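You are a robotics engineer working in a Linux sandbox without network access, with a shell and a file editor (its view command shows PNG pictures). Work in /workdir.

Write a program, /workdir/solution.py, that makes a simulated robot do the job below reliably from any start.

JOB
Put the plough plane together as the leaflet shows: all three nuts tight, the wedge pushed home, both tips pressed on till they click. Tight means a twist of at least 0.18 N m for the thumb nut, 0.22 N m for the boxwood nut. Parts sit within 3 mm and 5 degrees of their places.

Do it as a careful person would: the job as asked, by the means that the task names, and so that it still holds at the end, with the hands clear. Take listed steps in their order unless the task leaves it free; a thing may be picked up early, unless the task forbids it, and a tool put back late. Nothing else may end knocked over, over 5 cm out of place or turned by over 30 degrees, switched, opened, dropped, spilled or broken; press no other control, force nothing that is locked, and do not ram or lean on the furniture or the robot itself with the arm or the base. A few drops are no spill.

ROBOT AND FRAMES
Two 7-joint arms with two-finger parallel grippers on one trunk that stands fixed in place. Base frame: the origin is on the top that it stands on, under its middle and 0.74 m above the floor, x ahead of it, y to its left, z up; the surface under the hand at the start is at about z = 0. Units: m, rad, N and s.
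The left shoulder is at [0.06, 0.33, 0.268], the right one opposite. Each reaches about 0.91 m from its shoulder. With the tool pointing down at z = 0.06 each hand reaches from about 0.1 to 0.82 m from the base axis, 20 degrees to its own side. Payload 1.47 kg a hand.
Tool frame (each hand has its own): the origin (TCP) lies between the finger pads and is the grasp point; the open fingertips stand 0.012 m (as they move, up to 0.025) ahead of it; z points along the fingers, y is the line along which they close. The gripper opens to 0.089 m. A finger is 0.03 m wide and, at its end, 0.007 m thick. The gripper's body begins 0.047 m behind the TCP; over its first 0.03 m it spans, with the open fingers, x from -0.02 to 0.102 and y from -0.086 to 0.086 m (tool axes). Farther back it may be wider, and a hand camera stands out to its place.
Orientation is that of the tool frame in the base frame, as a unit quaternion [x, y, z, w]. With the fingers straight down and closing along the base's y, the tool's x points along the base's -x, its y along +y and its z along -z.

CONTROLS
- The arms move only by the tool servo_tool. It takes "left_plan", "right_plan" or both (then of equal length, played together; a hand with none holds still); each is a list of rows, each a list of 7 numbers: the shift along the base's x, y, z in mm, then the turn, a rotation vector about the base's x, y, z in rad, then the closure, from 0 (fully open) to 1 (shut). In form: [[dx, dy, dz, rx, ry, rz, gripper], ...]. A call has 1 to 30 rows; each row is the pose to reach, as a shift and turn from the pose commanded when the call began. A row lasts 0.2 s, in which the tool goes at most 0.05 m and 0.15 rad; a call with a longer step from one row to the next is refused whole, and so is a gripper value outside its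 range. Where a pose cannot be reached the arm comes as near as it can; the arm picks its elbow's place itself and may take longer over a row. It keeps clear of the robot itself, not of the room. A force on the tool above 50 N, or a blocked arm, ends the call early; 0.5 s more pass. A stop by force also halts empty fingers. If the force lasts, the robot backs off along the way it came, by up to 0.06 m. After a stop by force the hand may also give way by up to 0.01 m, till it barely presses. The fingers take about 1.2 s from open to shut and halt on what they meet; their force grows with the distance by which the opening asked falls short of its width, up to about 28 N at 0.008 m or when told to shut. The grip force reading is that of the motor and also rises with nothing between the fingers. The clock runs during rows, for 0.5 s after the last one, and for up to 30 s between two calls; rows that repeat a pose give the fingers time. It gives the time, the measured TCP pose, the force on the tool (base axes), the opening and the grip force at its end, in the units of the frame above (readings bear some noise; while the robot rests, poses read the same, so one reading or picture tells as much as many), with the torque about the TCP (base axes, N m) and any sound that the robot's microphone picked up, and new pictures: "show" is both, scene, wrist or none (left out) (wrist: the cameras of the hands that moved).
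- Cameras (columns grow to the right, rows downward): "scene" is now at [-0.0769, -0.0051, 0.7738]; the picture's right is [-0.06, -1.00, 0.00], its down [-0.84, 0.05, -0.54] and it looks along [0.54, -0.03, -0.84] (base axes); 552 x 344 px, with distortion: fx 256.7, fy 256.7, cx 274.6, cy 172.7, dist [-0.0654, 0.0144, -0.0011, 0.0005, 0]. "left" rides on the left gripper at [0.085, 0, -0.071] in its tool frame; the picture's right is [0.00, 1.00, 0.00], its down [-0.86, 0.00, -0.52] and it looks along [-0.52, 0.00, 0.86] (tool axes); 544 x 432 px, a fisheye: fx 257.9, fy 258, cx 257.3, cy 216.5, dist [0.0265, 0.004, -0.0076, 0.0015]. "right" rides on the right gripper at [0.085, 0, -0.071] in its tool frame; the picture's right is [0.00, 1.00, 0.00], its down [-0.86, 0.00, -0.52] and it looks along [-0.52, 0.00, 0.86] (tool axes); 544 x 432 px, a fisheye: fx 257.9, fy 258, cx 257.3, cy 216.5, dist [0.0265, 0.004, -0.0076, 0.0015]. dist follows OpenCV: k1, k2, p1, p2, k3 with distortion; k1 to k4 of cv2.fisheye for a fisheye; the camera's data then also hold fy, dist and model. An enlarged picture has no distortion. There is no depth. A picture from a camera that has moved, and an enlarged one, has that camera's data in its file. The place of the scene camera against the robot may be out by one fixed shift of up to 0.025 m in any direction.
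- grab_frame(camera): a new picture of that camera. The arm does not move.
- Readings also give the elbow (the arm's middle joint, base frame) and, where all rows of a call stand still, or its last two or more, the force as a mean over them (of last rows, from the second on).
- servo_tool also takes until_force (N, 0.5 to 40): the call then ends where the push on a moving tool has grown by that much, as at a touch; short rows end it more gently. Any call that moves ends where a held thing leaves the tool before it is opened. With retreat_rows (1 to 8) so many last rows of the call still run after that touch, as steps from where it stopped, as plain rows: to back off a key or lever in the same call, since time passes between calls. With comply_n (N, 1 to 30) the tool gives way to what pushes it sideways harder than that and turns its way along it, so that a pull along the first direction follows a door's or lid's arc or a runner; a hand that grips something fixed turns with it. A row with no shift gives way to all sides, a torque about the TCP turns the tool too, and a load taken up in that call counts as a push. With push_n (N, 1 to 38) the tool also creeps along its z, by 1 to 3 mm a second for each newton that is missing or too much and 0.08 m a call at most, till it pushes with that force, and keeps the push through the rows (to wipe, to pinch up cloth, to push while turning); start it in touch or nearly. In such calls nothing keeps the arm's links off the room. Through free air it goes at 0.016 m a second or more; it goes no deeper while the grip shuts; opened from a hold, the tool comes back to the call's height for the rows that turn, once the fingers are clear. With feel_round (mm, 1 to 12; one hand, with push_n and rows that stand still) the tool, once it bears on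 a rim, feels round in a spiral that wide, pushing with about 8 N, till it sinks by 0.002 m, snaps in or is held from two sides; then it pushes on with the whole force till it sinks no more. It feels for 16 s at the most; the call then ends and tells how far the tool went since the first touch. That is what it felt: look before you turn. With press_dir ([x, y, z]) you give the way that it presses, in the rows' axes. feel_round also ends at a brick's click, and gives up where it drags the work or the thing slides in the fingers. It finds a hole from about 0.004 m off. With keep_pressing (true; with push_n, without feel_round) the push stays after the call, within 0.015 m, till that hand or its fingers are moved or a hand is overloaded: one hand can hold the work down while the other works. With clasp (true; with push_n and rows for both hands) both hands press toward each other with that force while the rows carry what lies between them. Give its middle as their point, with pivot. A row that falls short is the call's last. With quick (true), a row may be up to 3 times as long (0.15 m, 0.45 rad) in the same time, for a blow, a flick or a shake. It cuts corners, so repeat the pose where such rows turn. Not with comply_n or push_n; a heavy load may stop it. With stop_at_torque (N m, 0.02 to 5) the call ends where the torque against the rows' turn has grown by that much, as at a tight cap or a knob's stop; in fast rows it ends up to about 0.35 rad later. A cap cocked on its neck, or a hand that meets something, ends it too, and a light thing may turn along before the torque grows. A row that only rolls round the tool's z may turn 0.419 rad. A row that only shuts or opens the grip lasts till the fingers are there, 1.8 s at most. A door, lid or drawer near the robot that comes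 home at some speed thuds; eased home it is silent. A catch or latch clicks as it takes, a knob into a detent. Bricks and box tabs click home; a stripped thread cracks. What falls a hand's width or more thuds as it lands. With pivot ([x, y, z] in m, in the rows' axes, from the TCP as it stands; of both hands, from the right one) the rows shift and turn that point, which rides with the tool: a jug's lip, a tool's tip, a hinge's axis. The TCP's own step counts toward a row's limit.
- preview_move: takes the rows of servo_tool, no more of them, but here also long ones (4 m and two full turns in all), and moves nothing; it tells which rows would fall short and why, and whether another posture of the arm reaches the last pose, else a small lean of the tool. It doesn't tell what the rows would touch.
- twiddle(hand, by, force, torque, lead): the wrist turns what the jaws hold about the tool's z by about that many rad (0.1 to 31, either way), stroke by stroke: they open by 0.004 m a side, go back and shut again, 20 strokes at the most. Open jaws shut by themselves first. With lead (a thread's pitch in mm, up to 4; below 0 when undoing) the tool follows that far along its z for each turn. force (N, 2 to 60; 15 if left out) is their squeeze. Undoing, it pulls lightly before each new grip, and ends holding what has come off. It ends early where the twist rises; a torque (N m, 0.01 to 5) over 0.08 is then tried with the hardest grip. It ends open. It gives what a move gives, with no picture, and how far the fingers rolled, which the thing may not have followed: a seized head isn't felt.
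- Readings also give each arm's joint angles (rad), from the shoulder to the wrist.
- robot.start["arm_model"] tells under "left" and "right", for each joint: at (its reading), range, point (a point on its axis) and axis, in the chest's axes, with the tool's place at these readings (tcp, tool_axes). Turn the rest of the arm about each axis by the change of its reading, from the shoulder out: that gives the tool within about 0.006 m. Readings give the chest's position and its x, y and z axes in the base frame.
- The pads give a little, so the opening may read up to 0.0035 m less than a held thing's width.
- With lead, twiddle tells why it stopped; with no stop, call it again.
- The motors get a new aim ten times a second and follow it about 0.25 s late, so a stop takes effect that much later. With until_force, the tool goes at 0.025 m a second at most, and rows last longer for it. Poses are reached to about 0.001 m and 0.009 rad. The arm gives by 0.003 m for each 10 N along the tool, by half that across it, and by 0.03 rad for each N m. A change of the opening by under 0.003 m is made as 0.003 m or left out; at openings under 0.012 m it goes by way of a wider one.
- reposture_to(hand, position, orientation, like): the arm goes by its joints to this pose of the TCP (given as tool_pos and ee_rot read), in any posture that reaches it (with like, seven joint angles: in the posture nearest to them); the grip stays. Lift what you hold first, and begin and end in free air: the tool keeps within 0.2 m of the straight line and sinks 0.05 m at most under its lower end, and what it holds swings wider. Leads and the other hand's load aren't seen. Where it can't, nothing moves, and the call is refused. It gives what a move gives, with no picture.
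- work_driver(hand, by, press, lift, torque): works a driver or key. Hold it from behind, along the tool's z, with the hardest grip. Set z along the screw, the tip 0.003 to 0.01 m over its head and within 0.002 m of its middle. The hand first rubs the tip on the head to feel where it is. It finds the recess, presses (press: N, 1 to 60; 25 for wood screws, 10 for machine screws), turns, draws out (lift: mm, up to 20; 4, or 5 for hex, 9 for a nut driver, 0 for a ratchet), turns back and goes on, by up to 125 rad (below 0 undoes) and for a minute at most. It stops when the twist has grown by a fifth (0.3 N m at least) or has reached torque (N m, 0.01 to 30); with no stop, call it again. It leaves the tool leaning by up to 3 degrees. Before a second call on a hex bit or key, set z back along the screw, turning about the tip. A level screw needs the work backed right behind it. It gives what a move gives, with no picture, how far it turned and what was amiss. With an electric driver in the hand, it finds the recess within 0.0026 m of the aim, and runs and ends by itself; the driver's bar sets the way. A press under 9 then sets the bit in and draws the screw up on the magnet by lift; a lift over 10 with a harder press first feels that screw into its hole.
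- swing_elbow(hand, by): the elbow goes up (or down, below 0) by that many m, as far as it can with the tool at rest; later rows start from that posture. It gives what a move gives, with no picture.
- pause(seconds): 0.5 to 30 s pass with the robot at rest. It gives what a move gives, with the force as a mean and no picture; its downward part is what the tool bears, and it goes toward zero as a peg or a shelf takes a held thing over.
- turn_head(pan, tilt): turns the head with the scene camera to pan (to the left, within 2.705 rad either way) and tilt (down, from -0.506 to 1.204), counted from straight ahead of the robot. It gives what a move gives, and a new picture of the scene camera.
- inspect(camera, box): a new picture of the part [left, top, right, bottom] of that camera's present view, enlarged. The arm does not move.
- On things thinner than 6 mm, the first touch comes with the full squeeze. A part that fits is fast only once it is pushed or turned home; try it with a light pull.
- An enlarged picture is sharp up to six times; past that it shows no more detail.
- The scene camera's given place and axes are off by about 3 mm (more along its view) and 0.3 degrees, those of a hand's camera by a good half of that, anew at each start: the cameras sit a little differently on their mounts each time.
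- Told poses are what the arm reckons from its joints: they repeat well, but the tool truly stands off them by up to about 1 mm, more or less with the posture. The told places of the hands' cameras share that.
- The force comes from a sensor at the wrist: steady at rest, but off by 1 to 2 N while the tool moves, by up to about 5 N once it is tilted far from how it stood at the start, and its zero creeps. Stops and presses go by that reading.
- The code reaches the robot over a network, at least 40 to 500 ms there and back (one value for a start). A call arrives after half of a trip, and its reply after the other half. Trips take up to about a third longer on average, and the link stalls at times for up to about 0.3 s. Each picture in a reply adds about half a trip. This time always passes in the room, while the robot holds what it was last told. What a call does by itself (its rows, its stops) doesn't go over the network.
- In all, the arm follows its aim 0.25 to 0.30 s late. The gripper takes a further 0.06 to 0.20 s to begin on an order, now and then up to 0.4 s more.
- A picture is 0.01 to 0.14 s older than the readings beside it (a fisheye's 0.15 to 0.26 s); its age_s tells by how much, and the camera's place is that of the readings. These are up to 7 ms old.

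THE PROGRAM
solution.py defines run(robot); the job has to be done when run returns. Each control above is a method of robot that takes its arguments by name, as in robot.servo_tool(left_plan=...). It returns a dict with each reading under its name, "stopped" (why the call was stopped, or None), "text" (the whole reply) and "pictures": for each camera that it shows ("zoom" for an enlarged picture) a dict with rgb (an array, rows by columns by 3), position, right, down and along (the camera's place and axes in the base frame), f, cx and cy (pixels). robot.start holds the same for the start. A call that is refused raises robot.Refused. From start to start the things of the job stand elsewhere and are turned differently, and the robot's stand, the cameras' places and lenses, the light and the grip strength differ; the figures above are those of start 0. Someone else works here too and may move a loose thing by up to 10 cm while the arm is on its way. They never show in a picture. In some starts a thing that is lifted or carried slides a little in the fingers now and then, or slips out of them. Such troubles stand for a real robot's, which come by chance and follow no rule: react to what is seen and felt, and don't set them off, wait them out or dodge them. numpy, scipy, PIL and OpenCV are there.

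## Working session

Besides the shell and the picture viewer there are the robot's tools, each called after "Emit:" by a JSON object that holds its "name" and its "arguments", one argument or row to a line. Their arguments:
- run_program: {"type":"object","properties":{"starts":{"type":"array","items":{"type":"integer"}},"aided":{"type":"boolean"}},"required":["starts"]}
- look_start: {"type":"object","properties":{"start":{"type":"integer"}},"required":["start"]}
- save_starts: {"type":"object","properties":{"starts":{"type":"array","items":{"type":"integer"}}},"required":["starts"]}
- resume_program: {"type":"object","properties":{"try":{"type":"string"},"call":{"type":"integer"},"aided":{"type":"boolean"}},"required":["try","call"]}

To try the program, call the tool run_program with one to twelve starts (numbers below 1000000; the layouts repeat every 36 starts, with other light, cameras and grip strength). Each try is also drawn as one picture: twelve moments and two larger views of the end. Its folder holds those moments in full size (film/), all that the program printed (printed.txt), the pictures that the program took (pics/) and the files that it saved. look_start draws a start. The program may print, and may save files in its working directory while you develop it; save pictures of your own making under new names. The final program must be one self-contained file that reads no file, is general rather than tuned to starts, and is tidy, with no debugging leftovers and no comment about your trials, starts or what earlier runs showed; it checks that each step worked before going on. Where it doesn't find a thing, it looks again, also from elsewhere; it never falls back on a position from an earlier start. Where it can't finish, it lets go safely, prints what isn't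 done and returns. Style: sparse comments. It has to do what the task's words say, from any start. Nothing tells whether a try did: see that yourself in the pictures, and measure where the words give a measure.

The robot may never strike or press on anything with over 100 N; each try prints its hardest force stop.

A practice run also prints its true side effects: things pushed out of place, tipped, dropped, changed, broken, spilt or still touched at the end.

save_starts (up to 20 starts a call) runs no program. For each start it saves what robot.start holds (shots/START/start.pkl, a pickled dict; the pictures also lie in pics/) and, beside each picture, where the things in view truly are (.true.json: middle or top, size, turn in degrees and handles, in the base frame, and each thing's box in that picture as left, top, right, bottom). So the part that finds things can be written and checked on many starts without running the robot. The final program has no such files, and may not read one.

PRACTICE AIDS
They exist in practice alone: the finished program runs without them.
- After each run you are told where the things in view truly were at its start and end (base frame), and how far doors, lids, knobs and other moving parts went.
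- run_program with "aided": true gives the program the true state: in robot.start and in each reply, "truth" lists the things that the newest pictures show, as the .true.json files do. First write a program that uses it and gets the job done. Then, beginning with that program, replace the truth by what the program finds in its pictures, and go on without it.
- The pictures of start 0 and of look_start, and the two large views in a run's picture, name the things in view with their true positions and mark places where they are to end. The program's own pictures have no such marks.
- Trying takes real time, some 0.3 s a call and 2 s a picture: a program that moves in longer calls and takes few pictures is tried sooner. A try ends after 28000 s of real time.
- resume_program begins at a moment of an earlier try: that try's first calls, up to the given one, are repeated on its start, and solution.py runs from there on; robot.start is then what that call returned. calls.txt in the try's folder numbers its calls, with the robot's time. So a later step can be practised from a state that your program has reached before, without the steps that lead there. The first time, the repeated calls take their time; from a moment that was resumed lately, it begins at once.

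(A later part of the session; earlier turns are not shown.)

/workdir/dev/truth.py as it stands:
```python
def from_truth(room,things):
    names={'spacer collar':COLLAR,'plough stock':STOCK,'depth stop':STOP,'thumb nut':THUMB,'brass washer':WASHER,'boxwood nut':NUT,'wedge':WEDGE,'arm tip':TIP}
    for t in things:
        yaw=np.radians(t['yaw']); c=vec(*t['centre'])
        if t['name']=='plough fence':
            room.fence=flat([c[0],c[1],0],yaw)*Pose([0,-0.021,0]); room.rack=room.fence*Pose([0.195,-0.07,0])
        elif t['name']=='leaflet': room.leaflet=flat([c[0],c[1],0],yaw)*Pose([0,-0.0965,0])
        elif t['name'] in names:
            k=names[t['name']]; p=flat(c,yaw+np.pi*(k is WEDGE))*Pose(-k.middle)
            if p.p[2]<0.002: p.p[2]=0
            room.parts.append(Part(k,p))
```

```bash
cd /workdir && ls && wc -l dev/*.py && cat build.py
```

```text
build.py
dev
lg.sh
mont.py
pics
runs
shots
solution.py
start0
tab.py
   96 dev/a_geom.py
  127 dev/b_arm.py
   38 dev/base0.py
  262 dev/c_rig.py
  238 dev/d_shape.py
   62 dev/dbg.py
  135 dev/e_parts.py
   54 dev/g_plan.py
  111 dev/geo_fit.py
   17 dev/geo_fit3.py
  120 dev/geo_lib.py
  259 dev/h_job.py
   49 dev/kin0.py
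   21 dev/lib.py
   56 dev/mock.py
   25 dev/mock_patch.py
    5 dev/mock_patch_clean.py
    3 dev/old_consts.py
   25 dev/old_photo_run.py
   11 dev/truth.py
 1714 total
"""python3 build.py [final] [resume=path] [stop=i]"""
import sys,os,re
a=dict(x.split('=') if '=' in x else (x,1) for x in sys.argv[1:])
P=[p for p in('a_geom','b_arm','d_shape','e_parts','c_rig','f_find','g_plan','h_job') if os.path.exists(f'dev/{p}.py')]
src=''.join(open(f'dev/{p}.py').read() for p in P)
if 'final' in a:
    src=''.join(l for l in src.splitlines(True) if '#DBG' not in l)
else:
    src+=f"\nRESUME={os.path.abspath(a['resume']) if 'resume' in a else None!r}\nSTOP_AT={a.get('stop')}\nAIDED={'aided' in a}\n"+open('dev/dbg.py').read()+open('dev/truth.py').read()
    if 'resume' in a:
        import pickle; print('resume at call',pickle.load(open(a['resume'],'rb'))['n'])
    if 'extra' in a: src+=open(a['extra']).read()
compile(src,'solution.py','exec'); open('solution.py','w').write(src)
```

```bash
cd /workdir && cat dev/a_geom.py dev/b_arm.py
```

```text
import cv2
import numpy as np
from scipy import ndimage
from scipy.spatial.transform import Rotation

HANDS = ("left", "right")
UP = np.array([0.0, 0.0, 1.0])
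MM = 0.001


class Failed(Exception):
    """A step did not work."""


# ---------------------------------------------------------------- geometry

def vec(*values):
    return np.array(values, float)


def norm(v):
    return np.linalg.norm(v, axis=-1)


def unit(v):
    v = np.asarray(v, float)
    return v / np.maximum(norm(v), 1e-12)[..., None]


def rot(v):
    return Rotation.from_rotvec(np.array(v, float)).as_matrix()


def rotvec(m):
    return Rotation.from_matrix(m).as_rotvec()


def wrap(a):
    return (a + np.pi) % (2 * np.pi) - np.pi


def heading(v):
    return np.arctan2(v[1], v[0])


def level(a):
    return vec(np.cos(a), np.sin(a), 0)


class Pose:
    def __init__(self, p=(0, 0, 0), m=None):
        self.p = np.array(p, float)
        self.m = np.eye(3) if m is None else np.array(m, float)

    def __call__(self, points):
        return np.asarray(points, float) @ self.m.T + self.p

    def __mul__(self, other):
        return Pose(self(other.p), self.m @ other.m)

    def inv(self):
        return Pose(-self.m.T @ self.p, self.m.T)

    def shifted(self, d):
        return Pose(self.p + d, self.m)

    def turned(self, w, about=None):
        about = self.p if about is None else about
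        return Pose(about + rot(w) @ (self.p - about), rot(w) @ self.m)

    def toward(self, other, t):
        return Pose(self.p + t * (other.p - self.p), rot(t * rotvec(other.m @ self.m.T)) @ self.m)

    def gap(self, other):
        return norm(other.p - self.p), norm(rotvec(other.m @ self.m.T))

    @property
    def yaw(self):
        return np.arctan2(self.m[1, 0] - self.m[0, 1], self.m[0, 0] + self.m[1, 1])

    @property
    def tilt(self):
        return np.arccos(min(1.0, abs(self.m[2, 2])))


def flat(p, yaw=0.0):
    return Pose(p, rot(UP * yaw))


def pointing(yaw, lean=0.0):
    """Tool axes with the camera toward `yaw` and the fingers leant that way by `lean`."""
    return rot(UP * yaw) @ rot([0, -lean, 0]) @ np.diag([1.0, -1.0, -1.0])


def grid(xs, ys, zs):
    return np.stack(np.meshgrid(xs, ys, zs, indexing="ij"), -1).reshape(-1, 3).astype(float)


# ---------------------------------------------------------------- the robot's body and the room

OPEN = 0.089
CAMERA = Pose([0.08504, 0, -0.07027], [[0, -0.8559, -0.5172], [1, 0, 0], [0, -0.5172, 0.8559]])


def finger_reach(width):
    """How far the fingertips stand ahead of the TCP at this opening."""
    side = 0.0355 - (OPEN - width) / 2
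    return np.sqrt(0.055 ** 2 - side ** 2) - 0.030


def hand_balls(width):
    """The gripper as rows of x, y, z, radius in the tool frame."""
    tip, half = finger_reach(width), width / 2
    groups = [(grid([-.012, -.004, .004, .012], [-half - .0035, half + .0035], tip - vec(.003, .010, .019, .03)), .0038),
              (grid([-.0045, .0045], [-half - .009, half + .009], tip - vec(.017, .027)), .0052),
              (grid([-.008, .008], [-half - .011, half + .011], tip - vec(.042, .052)), .0095),
              (grid([0], [-half - .022, half + .022], [tip - .062]), .020),
              (grid([-.012, .012], [-.024, 0, .024], [-.061]), .014),
              (grid([0], [-.04, .04], [-.08]), .026),
              (grid([0], [-.02, .02], [-.085, -.12]), .038),
              (grid([-.045, .05], [0], [-.095]), .022),
              (grid([.087], [0], [-.082]), .024)]
    return np.vstack([np.c_[p, np.full(len(p), r)] for p, r in groups])


class Arm:
    """Kinematics of one arm, for many postures at once."""

    def __init__(self, model, chest, side):
        self.at = np.array(model["at"])
        self.low, self.high = np.array(model["range"]).T
        self.points = np.array(model["point"]) + chest
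        self.axes = unit(model["axis"])
        self.cross = np.array([np.cross(a, np.eye(3)).T for a in self.axes])
        self.tool = Pose(np.array(model["tcp"]) + chest, Rotation.from_matrix(np.array(model["tool_axes"]).T).as_matrix())
        self.side = side
        self.shoulder, top, elbow, wrist, flange = self.points[[1, 2, 3, 4, 6]]
        out = self.axes * side
        upper = unit(top - self.shoulder)
        fore = self.axes[4] * np.sign(self.axes[4] @ (wrist - elbow))
        knee = wrist - fore * (fore @ (wrist - elbow))
        z = self.tool.m[:, 2]
        s = self.shoulder
        balls = [(0, s - .22 * UP, .07), (0, s - .14 * UP, .055), (0, s - .07 * UP, .06), (1, s, .062),
                 (2, s - .08 * out[1], .06), (2, s - .05 * out[1] + .09 * upper, .06), (2, s + .17 * upper, .052),
                 (3, s + .22 * upper + .03 * out[3], .052), (3, elbow + .075 * out[3], .055), (4, elbow, .055),
                 (4, knee, .055), (4, knee + .07 * fore, .05), (4, knee + .14 * fore, .048),
                 (5, knee + .2 * fore + .015 * out[5], .046), (5, knee + .27 * fore + .045 * out[5], .04),
                 (5, wrist + .04 * out[5], .048), (6, wrist, .048), (6, flange - .10 * z, .052),
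                 (6, flange - .05 * z, .045), (6, flange, .043)]
        self.links = [b[0] for b in balls]
        self.centres = np.array([b[1] for b in balls])
        self.radii = np.array([b[2] for b in balls])

    def frames(self, q):
        a = np.atleast_2d(q) - self.at
        k = self.cross
        turns = np.eye(3) + np.sin(a)[..., None, None] * k + (1 - np.cos(a))[..., None, None] * (k @ k)
        shifts = self.points - np.einsum("njab,jb->nja", turns, self.points)
        m, t = [np.tile(np.eye(3), (len(a), 1, 1))], [np.zeros((len(a), 3))]
        for j in range(7):
            t.append(t[-1] + np.einsum("nab,nb->na", m[-1], shifts[:, j]))
            m.append(m[-1] @ turns[:, j])
        return np.stack(m, 1), np.stack(t, 1)

    def forward(self, q):
        m, t = self.frames(q)
        return m[:, 7] @ self.tool.p + t[:, 7], m[:, 7] @ self.tool.m

    def solve(self, q, p, m, steps=25, hold=()):
        """Least-change inverse kinematics, as the servo does it; the joints in `hold` stay."""
        q = np.array(np.atleast_2d(q), float)
        for step in range(steps + 1):
            fm, ft = self.frames(q)
            here = fm[:, 7] @ self.tool.p + ft[:, 7]
            turn = Rotation.from_matrix(m @ (fm[:, 7] @ self.tool.m).transpose(0, 2, 1)).as_rotvec()
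            miss = np.c_[p - here, 0.3 * turn]
            if step == steps or norm(miss).max() < 2e-4:
                return q, norm(miss)
            axes = np.einsum("njab,jb->nja", fm[:, :7], self.axes)
            origins = np.einsum("njab,jb->nja", fm[:, :7], self.points) + ft[:, :7]
            jac = np.concatenate([np.cross(axes, here[:, None] - origins), 0.3 * axes], 2)
            jac[:, list(hold)] = 0
            dq = (jac @ np.linalg.solve(jac.transpose(0, 2, 1) @ jac + 1e-4 * np.eye(6), miss[..., None]))[..., 0]
            q += dq / np.maximum(1, np.abs(dq).max(1, keepdims=True) / 0.4)

    def postures(self, poses, swivel=0.0):
        """Elbow-up postures for these poses, and which of them are sound."""
        p, m = np.array([x.p for x in poses]), np.array([x.m for x in poses])
        d = p - 0.2 * m[:, :, 2] - self.shoulder
        bearing = np.arctan2(d[:, 1], d[:, 0])
        q = np.tile(vec(0, 0.2, 0, 2.0, 0, 1.0, 0), (len(p), 1))
        q[:, 0] = -self.side * bearing - 0.8 * swivel
        q[:, 2] = swivel
        q[:, 6] = -self.side * wrap(bearing - np.arctan2(m[:, 1, 0] + m[:, 0, 1], m[:, 0, 0] - m[:, 1, 1]))
        q, miss = self.solve(q, p, m, hold=[2])
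        q[:, 6] = wrap(q[:, 6])
        return q, (miss < 1e-3) & self.within(q)

    def within(self, q):
        return ((q > self.low + 0.06) & (q < self.high - 0.06)).all(-1) & (q[..., 3] > 0.62)

    def balls(self, q):
        m, t = self.frames(q)
        return np.einsum("nkab,kb->nka", m[:, self.links], self.centres) + t[:, self.links]


def box_distance(points, pose, low, high):
    d = pose.inv()(points)
    d = np.maximum(np.array(low) - d, d - np.array(high))
    return norm(np.maximum(d, 0)) + np.minimum(d.max(-1), 0)


def rod_distance(points, a, b, radius):
    a, b = np.array(a, float), np.array(b, float)
    t = np.clip((points - a) @ (b - a) / ((b - a) @ (b - a)), 0, 1)
    return norm(points - a - t[..., None] * (b - a)) - radius


def drum_distance(points, centre, radius, height):
    d = points - centre
    d = np.stack([norm(d[..., :2]) - radius, d[..., 2] - height], -1)
    return norm(np.maximum(d, 0)) + np.minimum(d.max(-1), 0)
```

```bash
cd /workdir && cat dev/d_shape.py dev/e_parts.py
```

```text
# ---------------------------------------------------------------- shapes and their fit to pictures

class Shape:
    """Faces that hide what lies behind them and edges that show in a picture; sizes are given in mm."""

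    def __init__(self):
        self.faces, self.edges = [], []

    def face(self, *corners):
        c = np.array(corners) * MM
        self.faces += [(c[0], a, b) for a, b in zip(c[1:], c[2:])]

    def edge(self, a, b, n1, n2, sharp=True):
        self.edges.append([np.array(a) * MM, np.array(b) * MM, unit(n1), unit(n2), np.full(3, float(sharp))])

    def prism(self, outline, z0, z1, foot=True):
        """An upright prism on an anticlockwise outline."""
        low, high = (np.c_[outline, np.full(len(outline), float(z))] for z in (z0, z1))
        sides = unit(np.cross(np.roll(low, -1, 0) - low, UP))
        for i in range(len(low)):
            k = (i + 1) % len(low)
            self.face(low[i], low[k], high[k], high[i])
            self.face(high.mean(0), high[i], high[k])
            self.face(low.mean(0), low[k], low[i])
            self.edge(high[i], high[k], sides[i], UP)
            self.edge(low[i], high[i], sides[i], sides[i - 1], sides[i] @ sides[i - 1] < 0.8)
            if foot:
                self.edge(low[i], low[k], sides[i], -UP)
        return self

    def box(self, x0, x1, y0, y1, z0, z1, foot=True):
        return self.prism([(x0, y0), (x1, y0), (x1, y1), (x0, y1)], z0, z1, foot)

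    def lathe(self, profile, x=0.0, y=0.0, faint=(), n=32):
        """A turned part; its profile of (radius, height) runs up the outside and over the top."""
        out = np.array([level(a) for a in np.arange(n) * 2 * np.pi / n])
        mid = unit(out + np.roll(out, -1, 0))
        rings = [out * r * 1.003 + [x, y, z] for r, z in profile]
        normals = [unit(mid * (z1 - z0) - UP * (r1 - r0)) for (r0, z0), (r1, z1) in zip(profile, profile[1:])]
        for j, ring in enumerate(rings):
            for i in range(n):
                k = (i + 1) % n
                if j < len(normals):
                    self.face(ring[i], ring[k], rings[j + 1][k], rings[j + 1][i])
                    if profile[j + 1][1] > profile[j][1] + 0.05:
                        self.edge(ring[i], rings[j + 1][i], normals[j][i], normals[j][i - 1], False)
                if profile[j][0] > 0:
                    self.edge(ring[i], ring[k], normals[max(j - 1, 0)][i], normals[min(j, len(normals) - 1)][i], j not in faint)
        return self

    def mark(self, points, normal):
        """A closed line on a face."""
        for a, b in zip(points, np.roll(points, -1, 0)):
            self.edge(a, b, normal, normal)
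        return self

    def bore(self, x, y, z, radius):
        return self.mark([level(a) * radius * 1.003 + [x, y, z] for a in np.arange(32) * np.pi / 16], UP)

    def done(self):
        self.faces, self.edges = np.array(self.faces), np.array(self.edges)
        return self

    def samples(self, eye, spacing):
        """Points and directions along the edges that can show from `eye`."""
        a, b, n1, n2, sharp = self.edges.transpose(1, 0, 2)
        view = unit(eye - (a + b) / 2)
        f1, f2 = (view * n1).sum(1), (view * n2).sum(1)
        shows = ((f1 * f2 < 0) | ((sharp[:, 0] > 0) & (np.maximum(f1, f2) > 0.1))) & (norm(b - a) > 1e-5)
        counts = np.where(shows, np.maximum(1, np.round(norm(b - a) / spacing)), 0).astype(int)
        index = np.repeat(np.arange(len(a)), counts)
        t = (np.arange(len(index)) - np.repeat(np.cumsum(counts) - counts, counts) + 0.5) / counts[index]
        self.picked = index, t  #DBG
        return a[index] + t[:, None] * (b - a)[index], unit(b - a)[index]


def hidden(eye, points, faces, slack=0.0004):
    """Which points lie behind one of the triangles."""
    a, b, c = (faces - eye).transpose(1, 0, 2)
    volume = (a * np.cross(b, c)).sum(1)
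    keep = np.abs(volume) > 1e-14
    planes = [(np.cross(u, v)[keep] / volume[keep, None]).astype(np.float32) for u, v in ((a, b), (b, c), (c, a))]
    d = points - eye
    d = (d * (1 - slack / norm(d))[:, None]).astype(np.float32)
    u, v, w = (d @ x.T for x in planes)
    return ((u >= 0) & (v >= 0) & (w >= 0) & (u + v + w > 1)).any(1)


class View:
    """A picture with its camera."""

    def __init__(self, picture, blockers=()):
        self.rgb = picture["rgb"]
        axes = Rotation.from_matrix(np.array([picture["right"], picture["down"], picture["along"]]).T).as_matrix()
        self.told = self.pose = Pose(picture["position"], axes)
        self.f = vec(picture["f"], picture.get("fy", picture["f"]))
        self.centre = vec(picture["cx"], picture["cy"])
        self.model, self.dist = picture.get("model"), picture.get("dist")
        self.blockers = list(blockers)
        self.cache = {}

    def project(self, points):
        v = self.pose.inv()(points)
        n = v[..., :2] / np.maximum(v[..., 2:], 1e-3)
        r = np.maximum(norm(n), 1e-9)[..., None]
        if self.model == "fisheye":
            a = np.arctan(r)
            n = n / r * a * (1 + sum(k * a ** (2 * i + 2) for i, k in enumerate(self.dist)))
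        elif self.model:
            r = np.minimum(r, 1.6)
            n = n * (1 + self.dist[0] * r ** 2 + self.dist[1] * r ** 4)
        return n * self.f + self.centre

    def inside(self, uv, border=2):
        height, width = self.rgb.shape[:2]
        ok = ((uv >= border) & (uv <= vec(width, height) - 1 - border)).all(-1)
        return ok & (norm(uv - self.centre) < 265) if self.model == "fisheye" else ok

    def pixel(self, point):
        """The size of a pixel at this point."""
        v = self.pose.inv()(point)
        return (norm(v) if self.model == "fisheye" else v[2]) / self.f[0]

    def gradients(self):
        if "gradients" not in self.cache:
            image = cv2.GaussianBlur(self.rgb.astype(np.float32), (0, 0), 1.1)
            grey = image.mean(2, keepdims=True)
            image = grey + 2.0 * (image - grey)
            scale = 16 * np.sqrt(cv2.GaussianBlur(grey, (0, 0), 6) + 10)[..., None]
            gx, gy = (cv2.Sobel(image, cv2.CV_32F, dx, 1 - dx, ksize=3) / scale for dx in (1, 0))
            self.cache["gradients"] = gx, gy, max(0.05, 2.5 * np.median(np.sqrt((gx ** 2 + gy ** 2).sum(2))))
        return self.cache["gradients"]


class Outline:
    """A shape's edges in one view, and where the picture has edges across them."""

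    def __init__(self, view, shape, pose, reach, others=(), focus=None):
        pixel = view.pixel(pose(shape.edges[:, 0].mean(0)))
        points, along = shape.samples(pose.inv()(view.pose.p), max(0.0008, 4 * pixel))
        points, along = pose(points), along @ pose.m.T
        uv = view.project(points)
        keep = view.inside(uv, 4)
        if focus is not None:
            keep &= focus(pose.inv()(points))
        for thing, place in [(shape, pose), *others, *view.blockers]:
            if keep.any():
                keep[keep] = ~hidden(place.inv()(view.pose.p), place.inv()(points[keep]), thing.faces)
        self.picked = [x[keep] for x in shape.picked]  #DBG
        self.view, self.points, self.uv, self.pixel = view, points[keep], uv[keep], pixel
        tangent = unit(view.project(self.points + 1e-4 * along[keep]) - self.uv)
        self.normal = tangent[:, ::-1] * [1, -1]
        self.pull = np.stack([((view.project(self.points + 1e-5 * e) - self.uv) * self.normal).sum(1) / 1e-5
                              for e in np.eye(3)], 1)
        self.span = int(np.clip(1.2 * reach / pixel, 5, 150))
        offsets = np.arange(-self.span, self.span + 1)
        self.peak = self.where = np.zeros((0, len(offsets)))
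        if not keep.any():
            return
        gx, gy, floor = view.gradients()
        across = alongside = 0
        for side in (-1.5, 0, 1.5):
            at = (self.uv + side * tangent)[:, None] + offsets[:, None] * self.normal[:, None]
            x, y = (cv2.remap(g, at.astype(np.float32), None, cv2.INTER_CUBIC) for g in (gx, gy))
            across = across + x * self.normal[:, :1, None] + y * self.normal[:, 1:, None]
            alongside = alongside + x * tangent[:, :1, None] + y * tangent[:, 1:, None]
        r, stray = norm(across) / 3, norm(alongside) / 3
        before, after = np.roll(r, 1, 1), np.roll(r, -1, 1)
        top = (r > before) & (r >= after) & (r > floor) & (stray < 0.5 * r) & (np.abs(offsets) < self.span)
        self.peak = top * r / (r + 3 * floor)
        self.where = offsets + top * 0.5 * (before - after) / np.minimum(before - 2 * r + after, -1e-6)

    def jacobian(self, about):
        return np.c_[self.pull, np.cross(self.points - about, self.pull)]

    def scores(self, shifts, tolerance):
        """Edge evidence for each row of shifts (pixels along the normals)."""
        soft = ndimage.maximum_filter1d(self.peak, 2 * int(tolerance / 2) + 1, 1)
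        soft = ndimage.gaussian_filter1d(soft, max(0.6, tolerance / 2), 1)
        index = np.clip(np.rint(shifts).astype(int) + self.span, 0, 2 * self.span)
        return soft[np.arange(len(soft)), index].sum(1)

    def match(self, shift, sigma):
        """The likely offset of each edge point, and the trust in it."""
        w = self.peak * np.exp(-0.5 * ((self.where - shift[:, None]) / sigma) ** 2)
        total = w.sum(1)
        return (w * self.where).sum(1) / np.maximum(total, 1e-9), total / (total + 0.15)

    def support(self):
        return ((self.peak > 0) & (np.abs(self.where) < max(1.3, 0.00025 / self.pixel))).any(1)


def settle(outlines, jacobians, prior, start, widest):
    """Least squares on the edges, with a window that narrows; `prior` is the spread of each unknown."""
    x = np.array(start, float)
    for share in (1, 0.7, 0.5, 0.35, 0.25, 0.15, 0, 0):
        a, b = np.diag(1 / np.array(prior) ** 2), np.zeros(len(x))
        for o, jac in zip(outlines, jacobians):
            sigma = max(1.2, 0.00015 / o.pixel, share * widest / o.pixel)
            target, trust = o.match(jac @ x, sigma)
            weighted = jac.T * trust * 0.3 / max(1.0, 0.00015 / o.pixel) ** 2
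            a, b = a + weighted @ jac, b + weighted @ target
        x = np.linalg.solve(a, b)
    return x, np.linalg.inv(a)


def fit(views, shape, pose, reach=0.004, spin=0.0, rise=0.0, rock=0.0, others=(), focus=None, axes=None):
    """The pose at which the shape's edges lie on the pictures' edges, and the share of them that do.

    The search covers `reach` sideways and `spin` in yaw; `rise` and `rock` are the spreads of height and tilt.
    """
    axes = np.eye(3) if axes is None else axes
    basis = np.kron(np.eye(2), axes)
    prior = np.maximum(vec(reach, reach, rise, rock, rock, spin), 1e-6)
    for stage in range(3):
        outlines = [Outline(v, shape, pose, 0.002, others, focus) for v in views]
        points = np.vstack([o.points for o in outlines])
        if len(points) < 12:
            return pose, 0.0
        about = points.mean(0) if spin else pose.p
        lever = np.sqrt((norm(points - about) ** 2).mean())
        start, cell = np.zeros(6), max(reach / 10, spin * lever / 10)
        if stage == 0:
            outlines = [Outline(v, shape, pose, 1.4 * reach + 1.5 * spin * lever, others, focus) for v in views]
        outlines = [o for o in outlines if len(o.points)]
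        jacobians = [o.jacobian(about) @ basis for o in outlines]
        if stage == 0:
            side = np.linspace(-reach, reach, 2 * int(round(reach / cell)) + 1)
            turns = np.linspace(-spin, spin, 2 * int(round(spin * lever / cell)) + 1)
            tries = np.insert(grid(side, side, turns), [2, 2, 2], 0, 1)
            start = tries[np.argmax(sum(o.scores(tries @ j.T, cell / o.pixel) for o, j in zip(outlines, jacobians)))]
        x, _ = settle(outlines, jacobians, prior, start, (1.5 * cell, 0.0005, 0.0003)[stage])
        x = basis @ x
        pose = pose.turned(x[3:], about).shifted(x[:3])
    support = np.concatenate([Outline(v, shape, pose, 0.001, others, focus).support() for v in views])
    return pose, support.mean() if len(support) >= 12 else 0.0


# ---------------------------------------------------------------- the parts, measured in mm

WALL = 0.456
LEAFLET_LEAN = 0.6
ARM_X = 0.060
ARM_TOP = 0.113
COLLAR_SEAT = 0.038
STOCK_SEAT = COLLAR_SEAT + 0.012
STOCK_TOP = STOCK_SEAT + 0.030
TIP_SEAT = 0.105
FENCE_BOXES = [([-.123, -.037, 0], [.123, .077, .020]), ([-.1, -.016, 0], [.1, .059, .038])]
RACK_BOXES = [([-.03, -.03, 0], [.14, .03, .008]), ([.105, -.026, 0], [.115, .026, .017])]
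POST = [(7.95, 38), (7.95, 79.5), (7.6, 80), (7.6, 100), (7.95, 101.1), (5.95, 105.1), (4.45, 105.1), (4.45, 113), (0, 113)]


def fence_shape():
    s = Shape().box(-122.4, 122.4, -36.1, 76.4, 0, 19.3).box(-100, 100, 13.8, 58.2, 19.3, 27.7)
    s.box(-100, 100, 40.3, 58.2, 27.7, 32.3, foot=False)
    for x in (-60, 60):
        s.box(x - 15.8, x + 15.8, -15.6, 15.8, 19.3, 38).lathe(POST, x, faint=(2, 3), n=20)
    return s.done()


def rack_shape():
    s = Shape().box(-30, 140, -30, 30, 0, 8).box(105, 115, -26, 26, 8, 17)
    for x in (0, 55):
        s.lathe([(7.25, 8), (7.25, 23), (0, 23)], x, n=20)
    return s.done()


def stock_shape():
    s = Shape().box(-7.5, 7.5, -22, 22, 0, 27)
    s.prism([(-100, 22), (-100, -11), (-89, -22), (-7.5, -22), (-7.5, 22)], 0, 30)
    s.prism([(7.5, 22), (7.5, -22), (89, -22), (100, -11), (100, 22)], 0, 30)
    s.box(-98, -18, 22, 36, 13.5, 16.5).box(2, 98, 22, 36, 13.5, 16.5)
    s.bore(-60, 2, 30, 8.4).bore(60, 2, 30, 8.4).lathe([(3, 27), (3, 39.2), (2.2, 40), (0, 40)], 0, -2, n=16)
    s.mark([(18, -22, 9), (40, -22, 9), (40, -22, 21), (18, -22, 21)], [0, -1, 0])
    return s.prism([(40, -22), (49.5, -32), (51.5, -30), (44, -22)], 10, 20).done()


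def wedge_shape():
    head = [(36.8 + 10.3 * np.cos(a), 10.3 * np.sin(a)) for a in np.radians(np.arange(-150, 151, 30))]
    return Shape().prism([(-47, -4.2), (20.6, -9), (20.6, -6.2), *head, (20.6, 6.2), (20.6, 9), (-47, 4.2)], 0, 11).done()


def hand_shape(width):
    s, half, tip = Shape(), width / 2 / MM, finger_reach(width) / MM
    for side in (1, -1):
        for x, y0, y1, z0, z1 in ((15.3, -0.3, 7.3, tip - 38, tip + .3), (9.5, 7, 14, tip - 38, tip - 13), (17, 3, 32, -60, tip - 37)):
            s.box(-x, x, *sorted([side * (half + y0), side * (half + y1)]), z0, z1)
    return s.box(-31, 31, -50, 50, -100, -47).done()


def fingertip_shape(width):
    """The lines along which the hand's own camera sees the fingertips end."""
    s, half, tip = Shape().box(0, 1, 0, 1, -90, -89), width / 2 / MM, finger_reach(width) / MM
    s.edges = []
    for side in (1, -1):
        for ends in (((-12, 0, -.3), (12, 0, -.3)), ((-15, 0, 3), (-15, 0, 28)), ((15, 2.5, .3), (15, 6, .3)), ((15, 7.1, 1.5), (15, 7.1, 10))):
            s.edge(*[(x + 0.7, side * (half + y), tip - z - 2.2) for x, y, z in ends], [1, 0, -1], [1, 0, -1])
    return s.done()


def ring(profile, faint=()):
    return Shape().lathe(profile + profile[:1] * (profile[0][0] > 0), faint=faint).done()


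class Kind:
    """A kind of part: its shape, its bulk as boxes or a drum, and its grips.

    A grip is the point between the pads, the way the camera then faces (None: any), the width and the
    height of the fingertips, all in the part's own frame.
    """

    def __init__(self, name, shape, grips, boxes=(), rough=(), colour=None):
        self.name, self.shape, self.colour = name, shape, colour
        self.grips, self.rough = ([(vec(x, y, 0) * MM, yaw, width * MM, low * MM) for x, y, yaw, width, low in rows]
                                  for rows in (grips, rough))
        self.boxes = [(vec(*box[::2]) * MM, vec(*box[1::2]) * MM) for box in boxes]
        corners = shape.faces.reshape(-1, 3)
        self.round = not boxes
        self.height = corners[:, 2].max()
        self.middle = (corners.min(0) + corners.max(0)) / 2
        self.radius = norm((corners - self.middle)[:, :2]).max()

    def distance(self, pose, points):
        if self.round:
            local = pose.inv()(points) - self.middle
            d = np.stack([norm(local[..., :2]) - self.radius, np.abs(local[..., 2]) - self.height / 2], -1)
            return norm(np.maximum(d, 0)) + np.minimum(d.max(-1), 0)
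        return np.min([box_distance(points, pose, low, high) for low, high in self.boxes], 0)

    def balls(self):
        if self.round:
            return np.array([[*self.middle, self.radius]])
        out = []
        for low, high in self.boxes:
            size = np.sort(high - low)[1]
            spots = [np.linspace(a + min(size, b - a) / 2, b - min(size, b - a) / 2, int(np.ceil((b - a) / size - 1e-6)))
                     for a, b in zip(low, high)]
            out += [[*p, size / 2] for p in grid(*spots)]
        return np.array(out)


QUARTER = np.pi / 2
COLLAR = Kind("spacer collar", ring([(8.3, 0), (18.6, 0), (18.6, 11.3), (18.0, 12), (8.3, 12)]), [(0, 0, None, 37.2, 4.5)])
STOCK = Kind("stock", stock_shape(), [(0, 0, 0, 44, 19), (0, 0, np.pi, 44, 19)],
             [(-100, 100, -22, 22, 0, 30), (-98, 98, 22, 36, 13, 17), (38, 52, -32, -22, 10, 20), (-3, 3, -5, 1, 30, 40)],
             [(0, -2, None, 6, 31.5)])
STOP = Kind("depth stop", Shape().box(-6.8, 6.8, -17.7, 26, 0, 5.7).box(-21.7, 21.7, 26, 30.6, 0, 18).bore(0, 0, 5.7, 3.75).done(),
            [(0, 28.3, -QUARTER, 43.4, 5.5), (0, 28.3, 0, 4.6, 8), (0, 28.3, np.pi, 4.6, 8), (0, 28.3, QUARTER, 43.4, 5.5)],
            [(-7, 7, -18, 26, 0, 6), (-22, 22, 26, 31, 0, 18)])
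THUMB = Kind("thumb nut", ring([(3.3, 0), (7, 0), (7, 5), (12.95, 5), (12.95, 15), (3.3, 15)]), [(0, 0, None, 25.8, 6)])
WASHER = Kind("brass washer", ring([(8.5, 0), (17.85, 0), (17.85, 4), (8.5, 4)]), [(0, 0, None, 35.6, -1)])
NUT = Kind("boxwood nut", ring([(8.26, 0), (19.6, 0), (19.6, 2.5), (18.8, 4), (19.8, 10), (18.5, 14), (12, 16), (8.26, 16)], (4, 6)),
           [(0, 0, None, 39.4, 3)])
WEDGE = Kind("wedge", wedge_shape(), [(28, 0, np.pi, 20.6, 1.5), (28, 0, 0, 20.6, 1.5)], [(-47, -10, -7, 7, 0, 11), (-10, 47, -10, 10, 0, 11)],
             [(x, 0, side + skew, width + 36 * abs(skew), 1.5) for skew in (0, .45, -.45) for x, width in ((0, 16), (-30, 12)) for side in (0, np.pi)])
TIP = Kind("arm tip", ring([(0, 0), (7.75, 0), (7.75, 10.8), (6, 14.9), (0, 17)], (2,)), [(0, 0, None, 15.4, 3)])
FENCE, RACK, POST_SHAPE = fence_shape(), rack_shape(), Shape().lathe(POST, faint=(2, 3)).done()


class Part:
    def __init__(self, kind, pose):
        self.kind, self.pose = kind, pose
        self.held = self.fitted = False

    def distance(self, points):
        return self.kind.distance(self.pose, points)

    @property
    def middle(self):
        return self.pose(self.kind.middle)
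```

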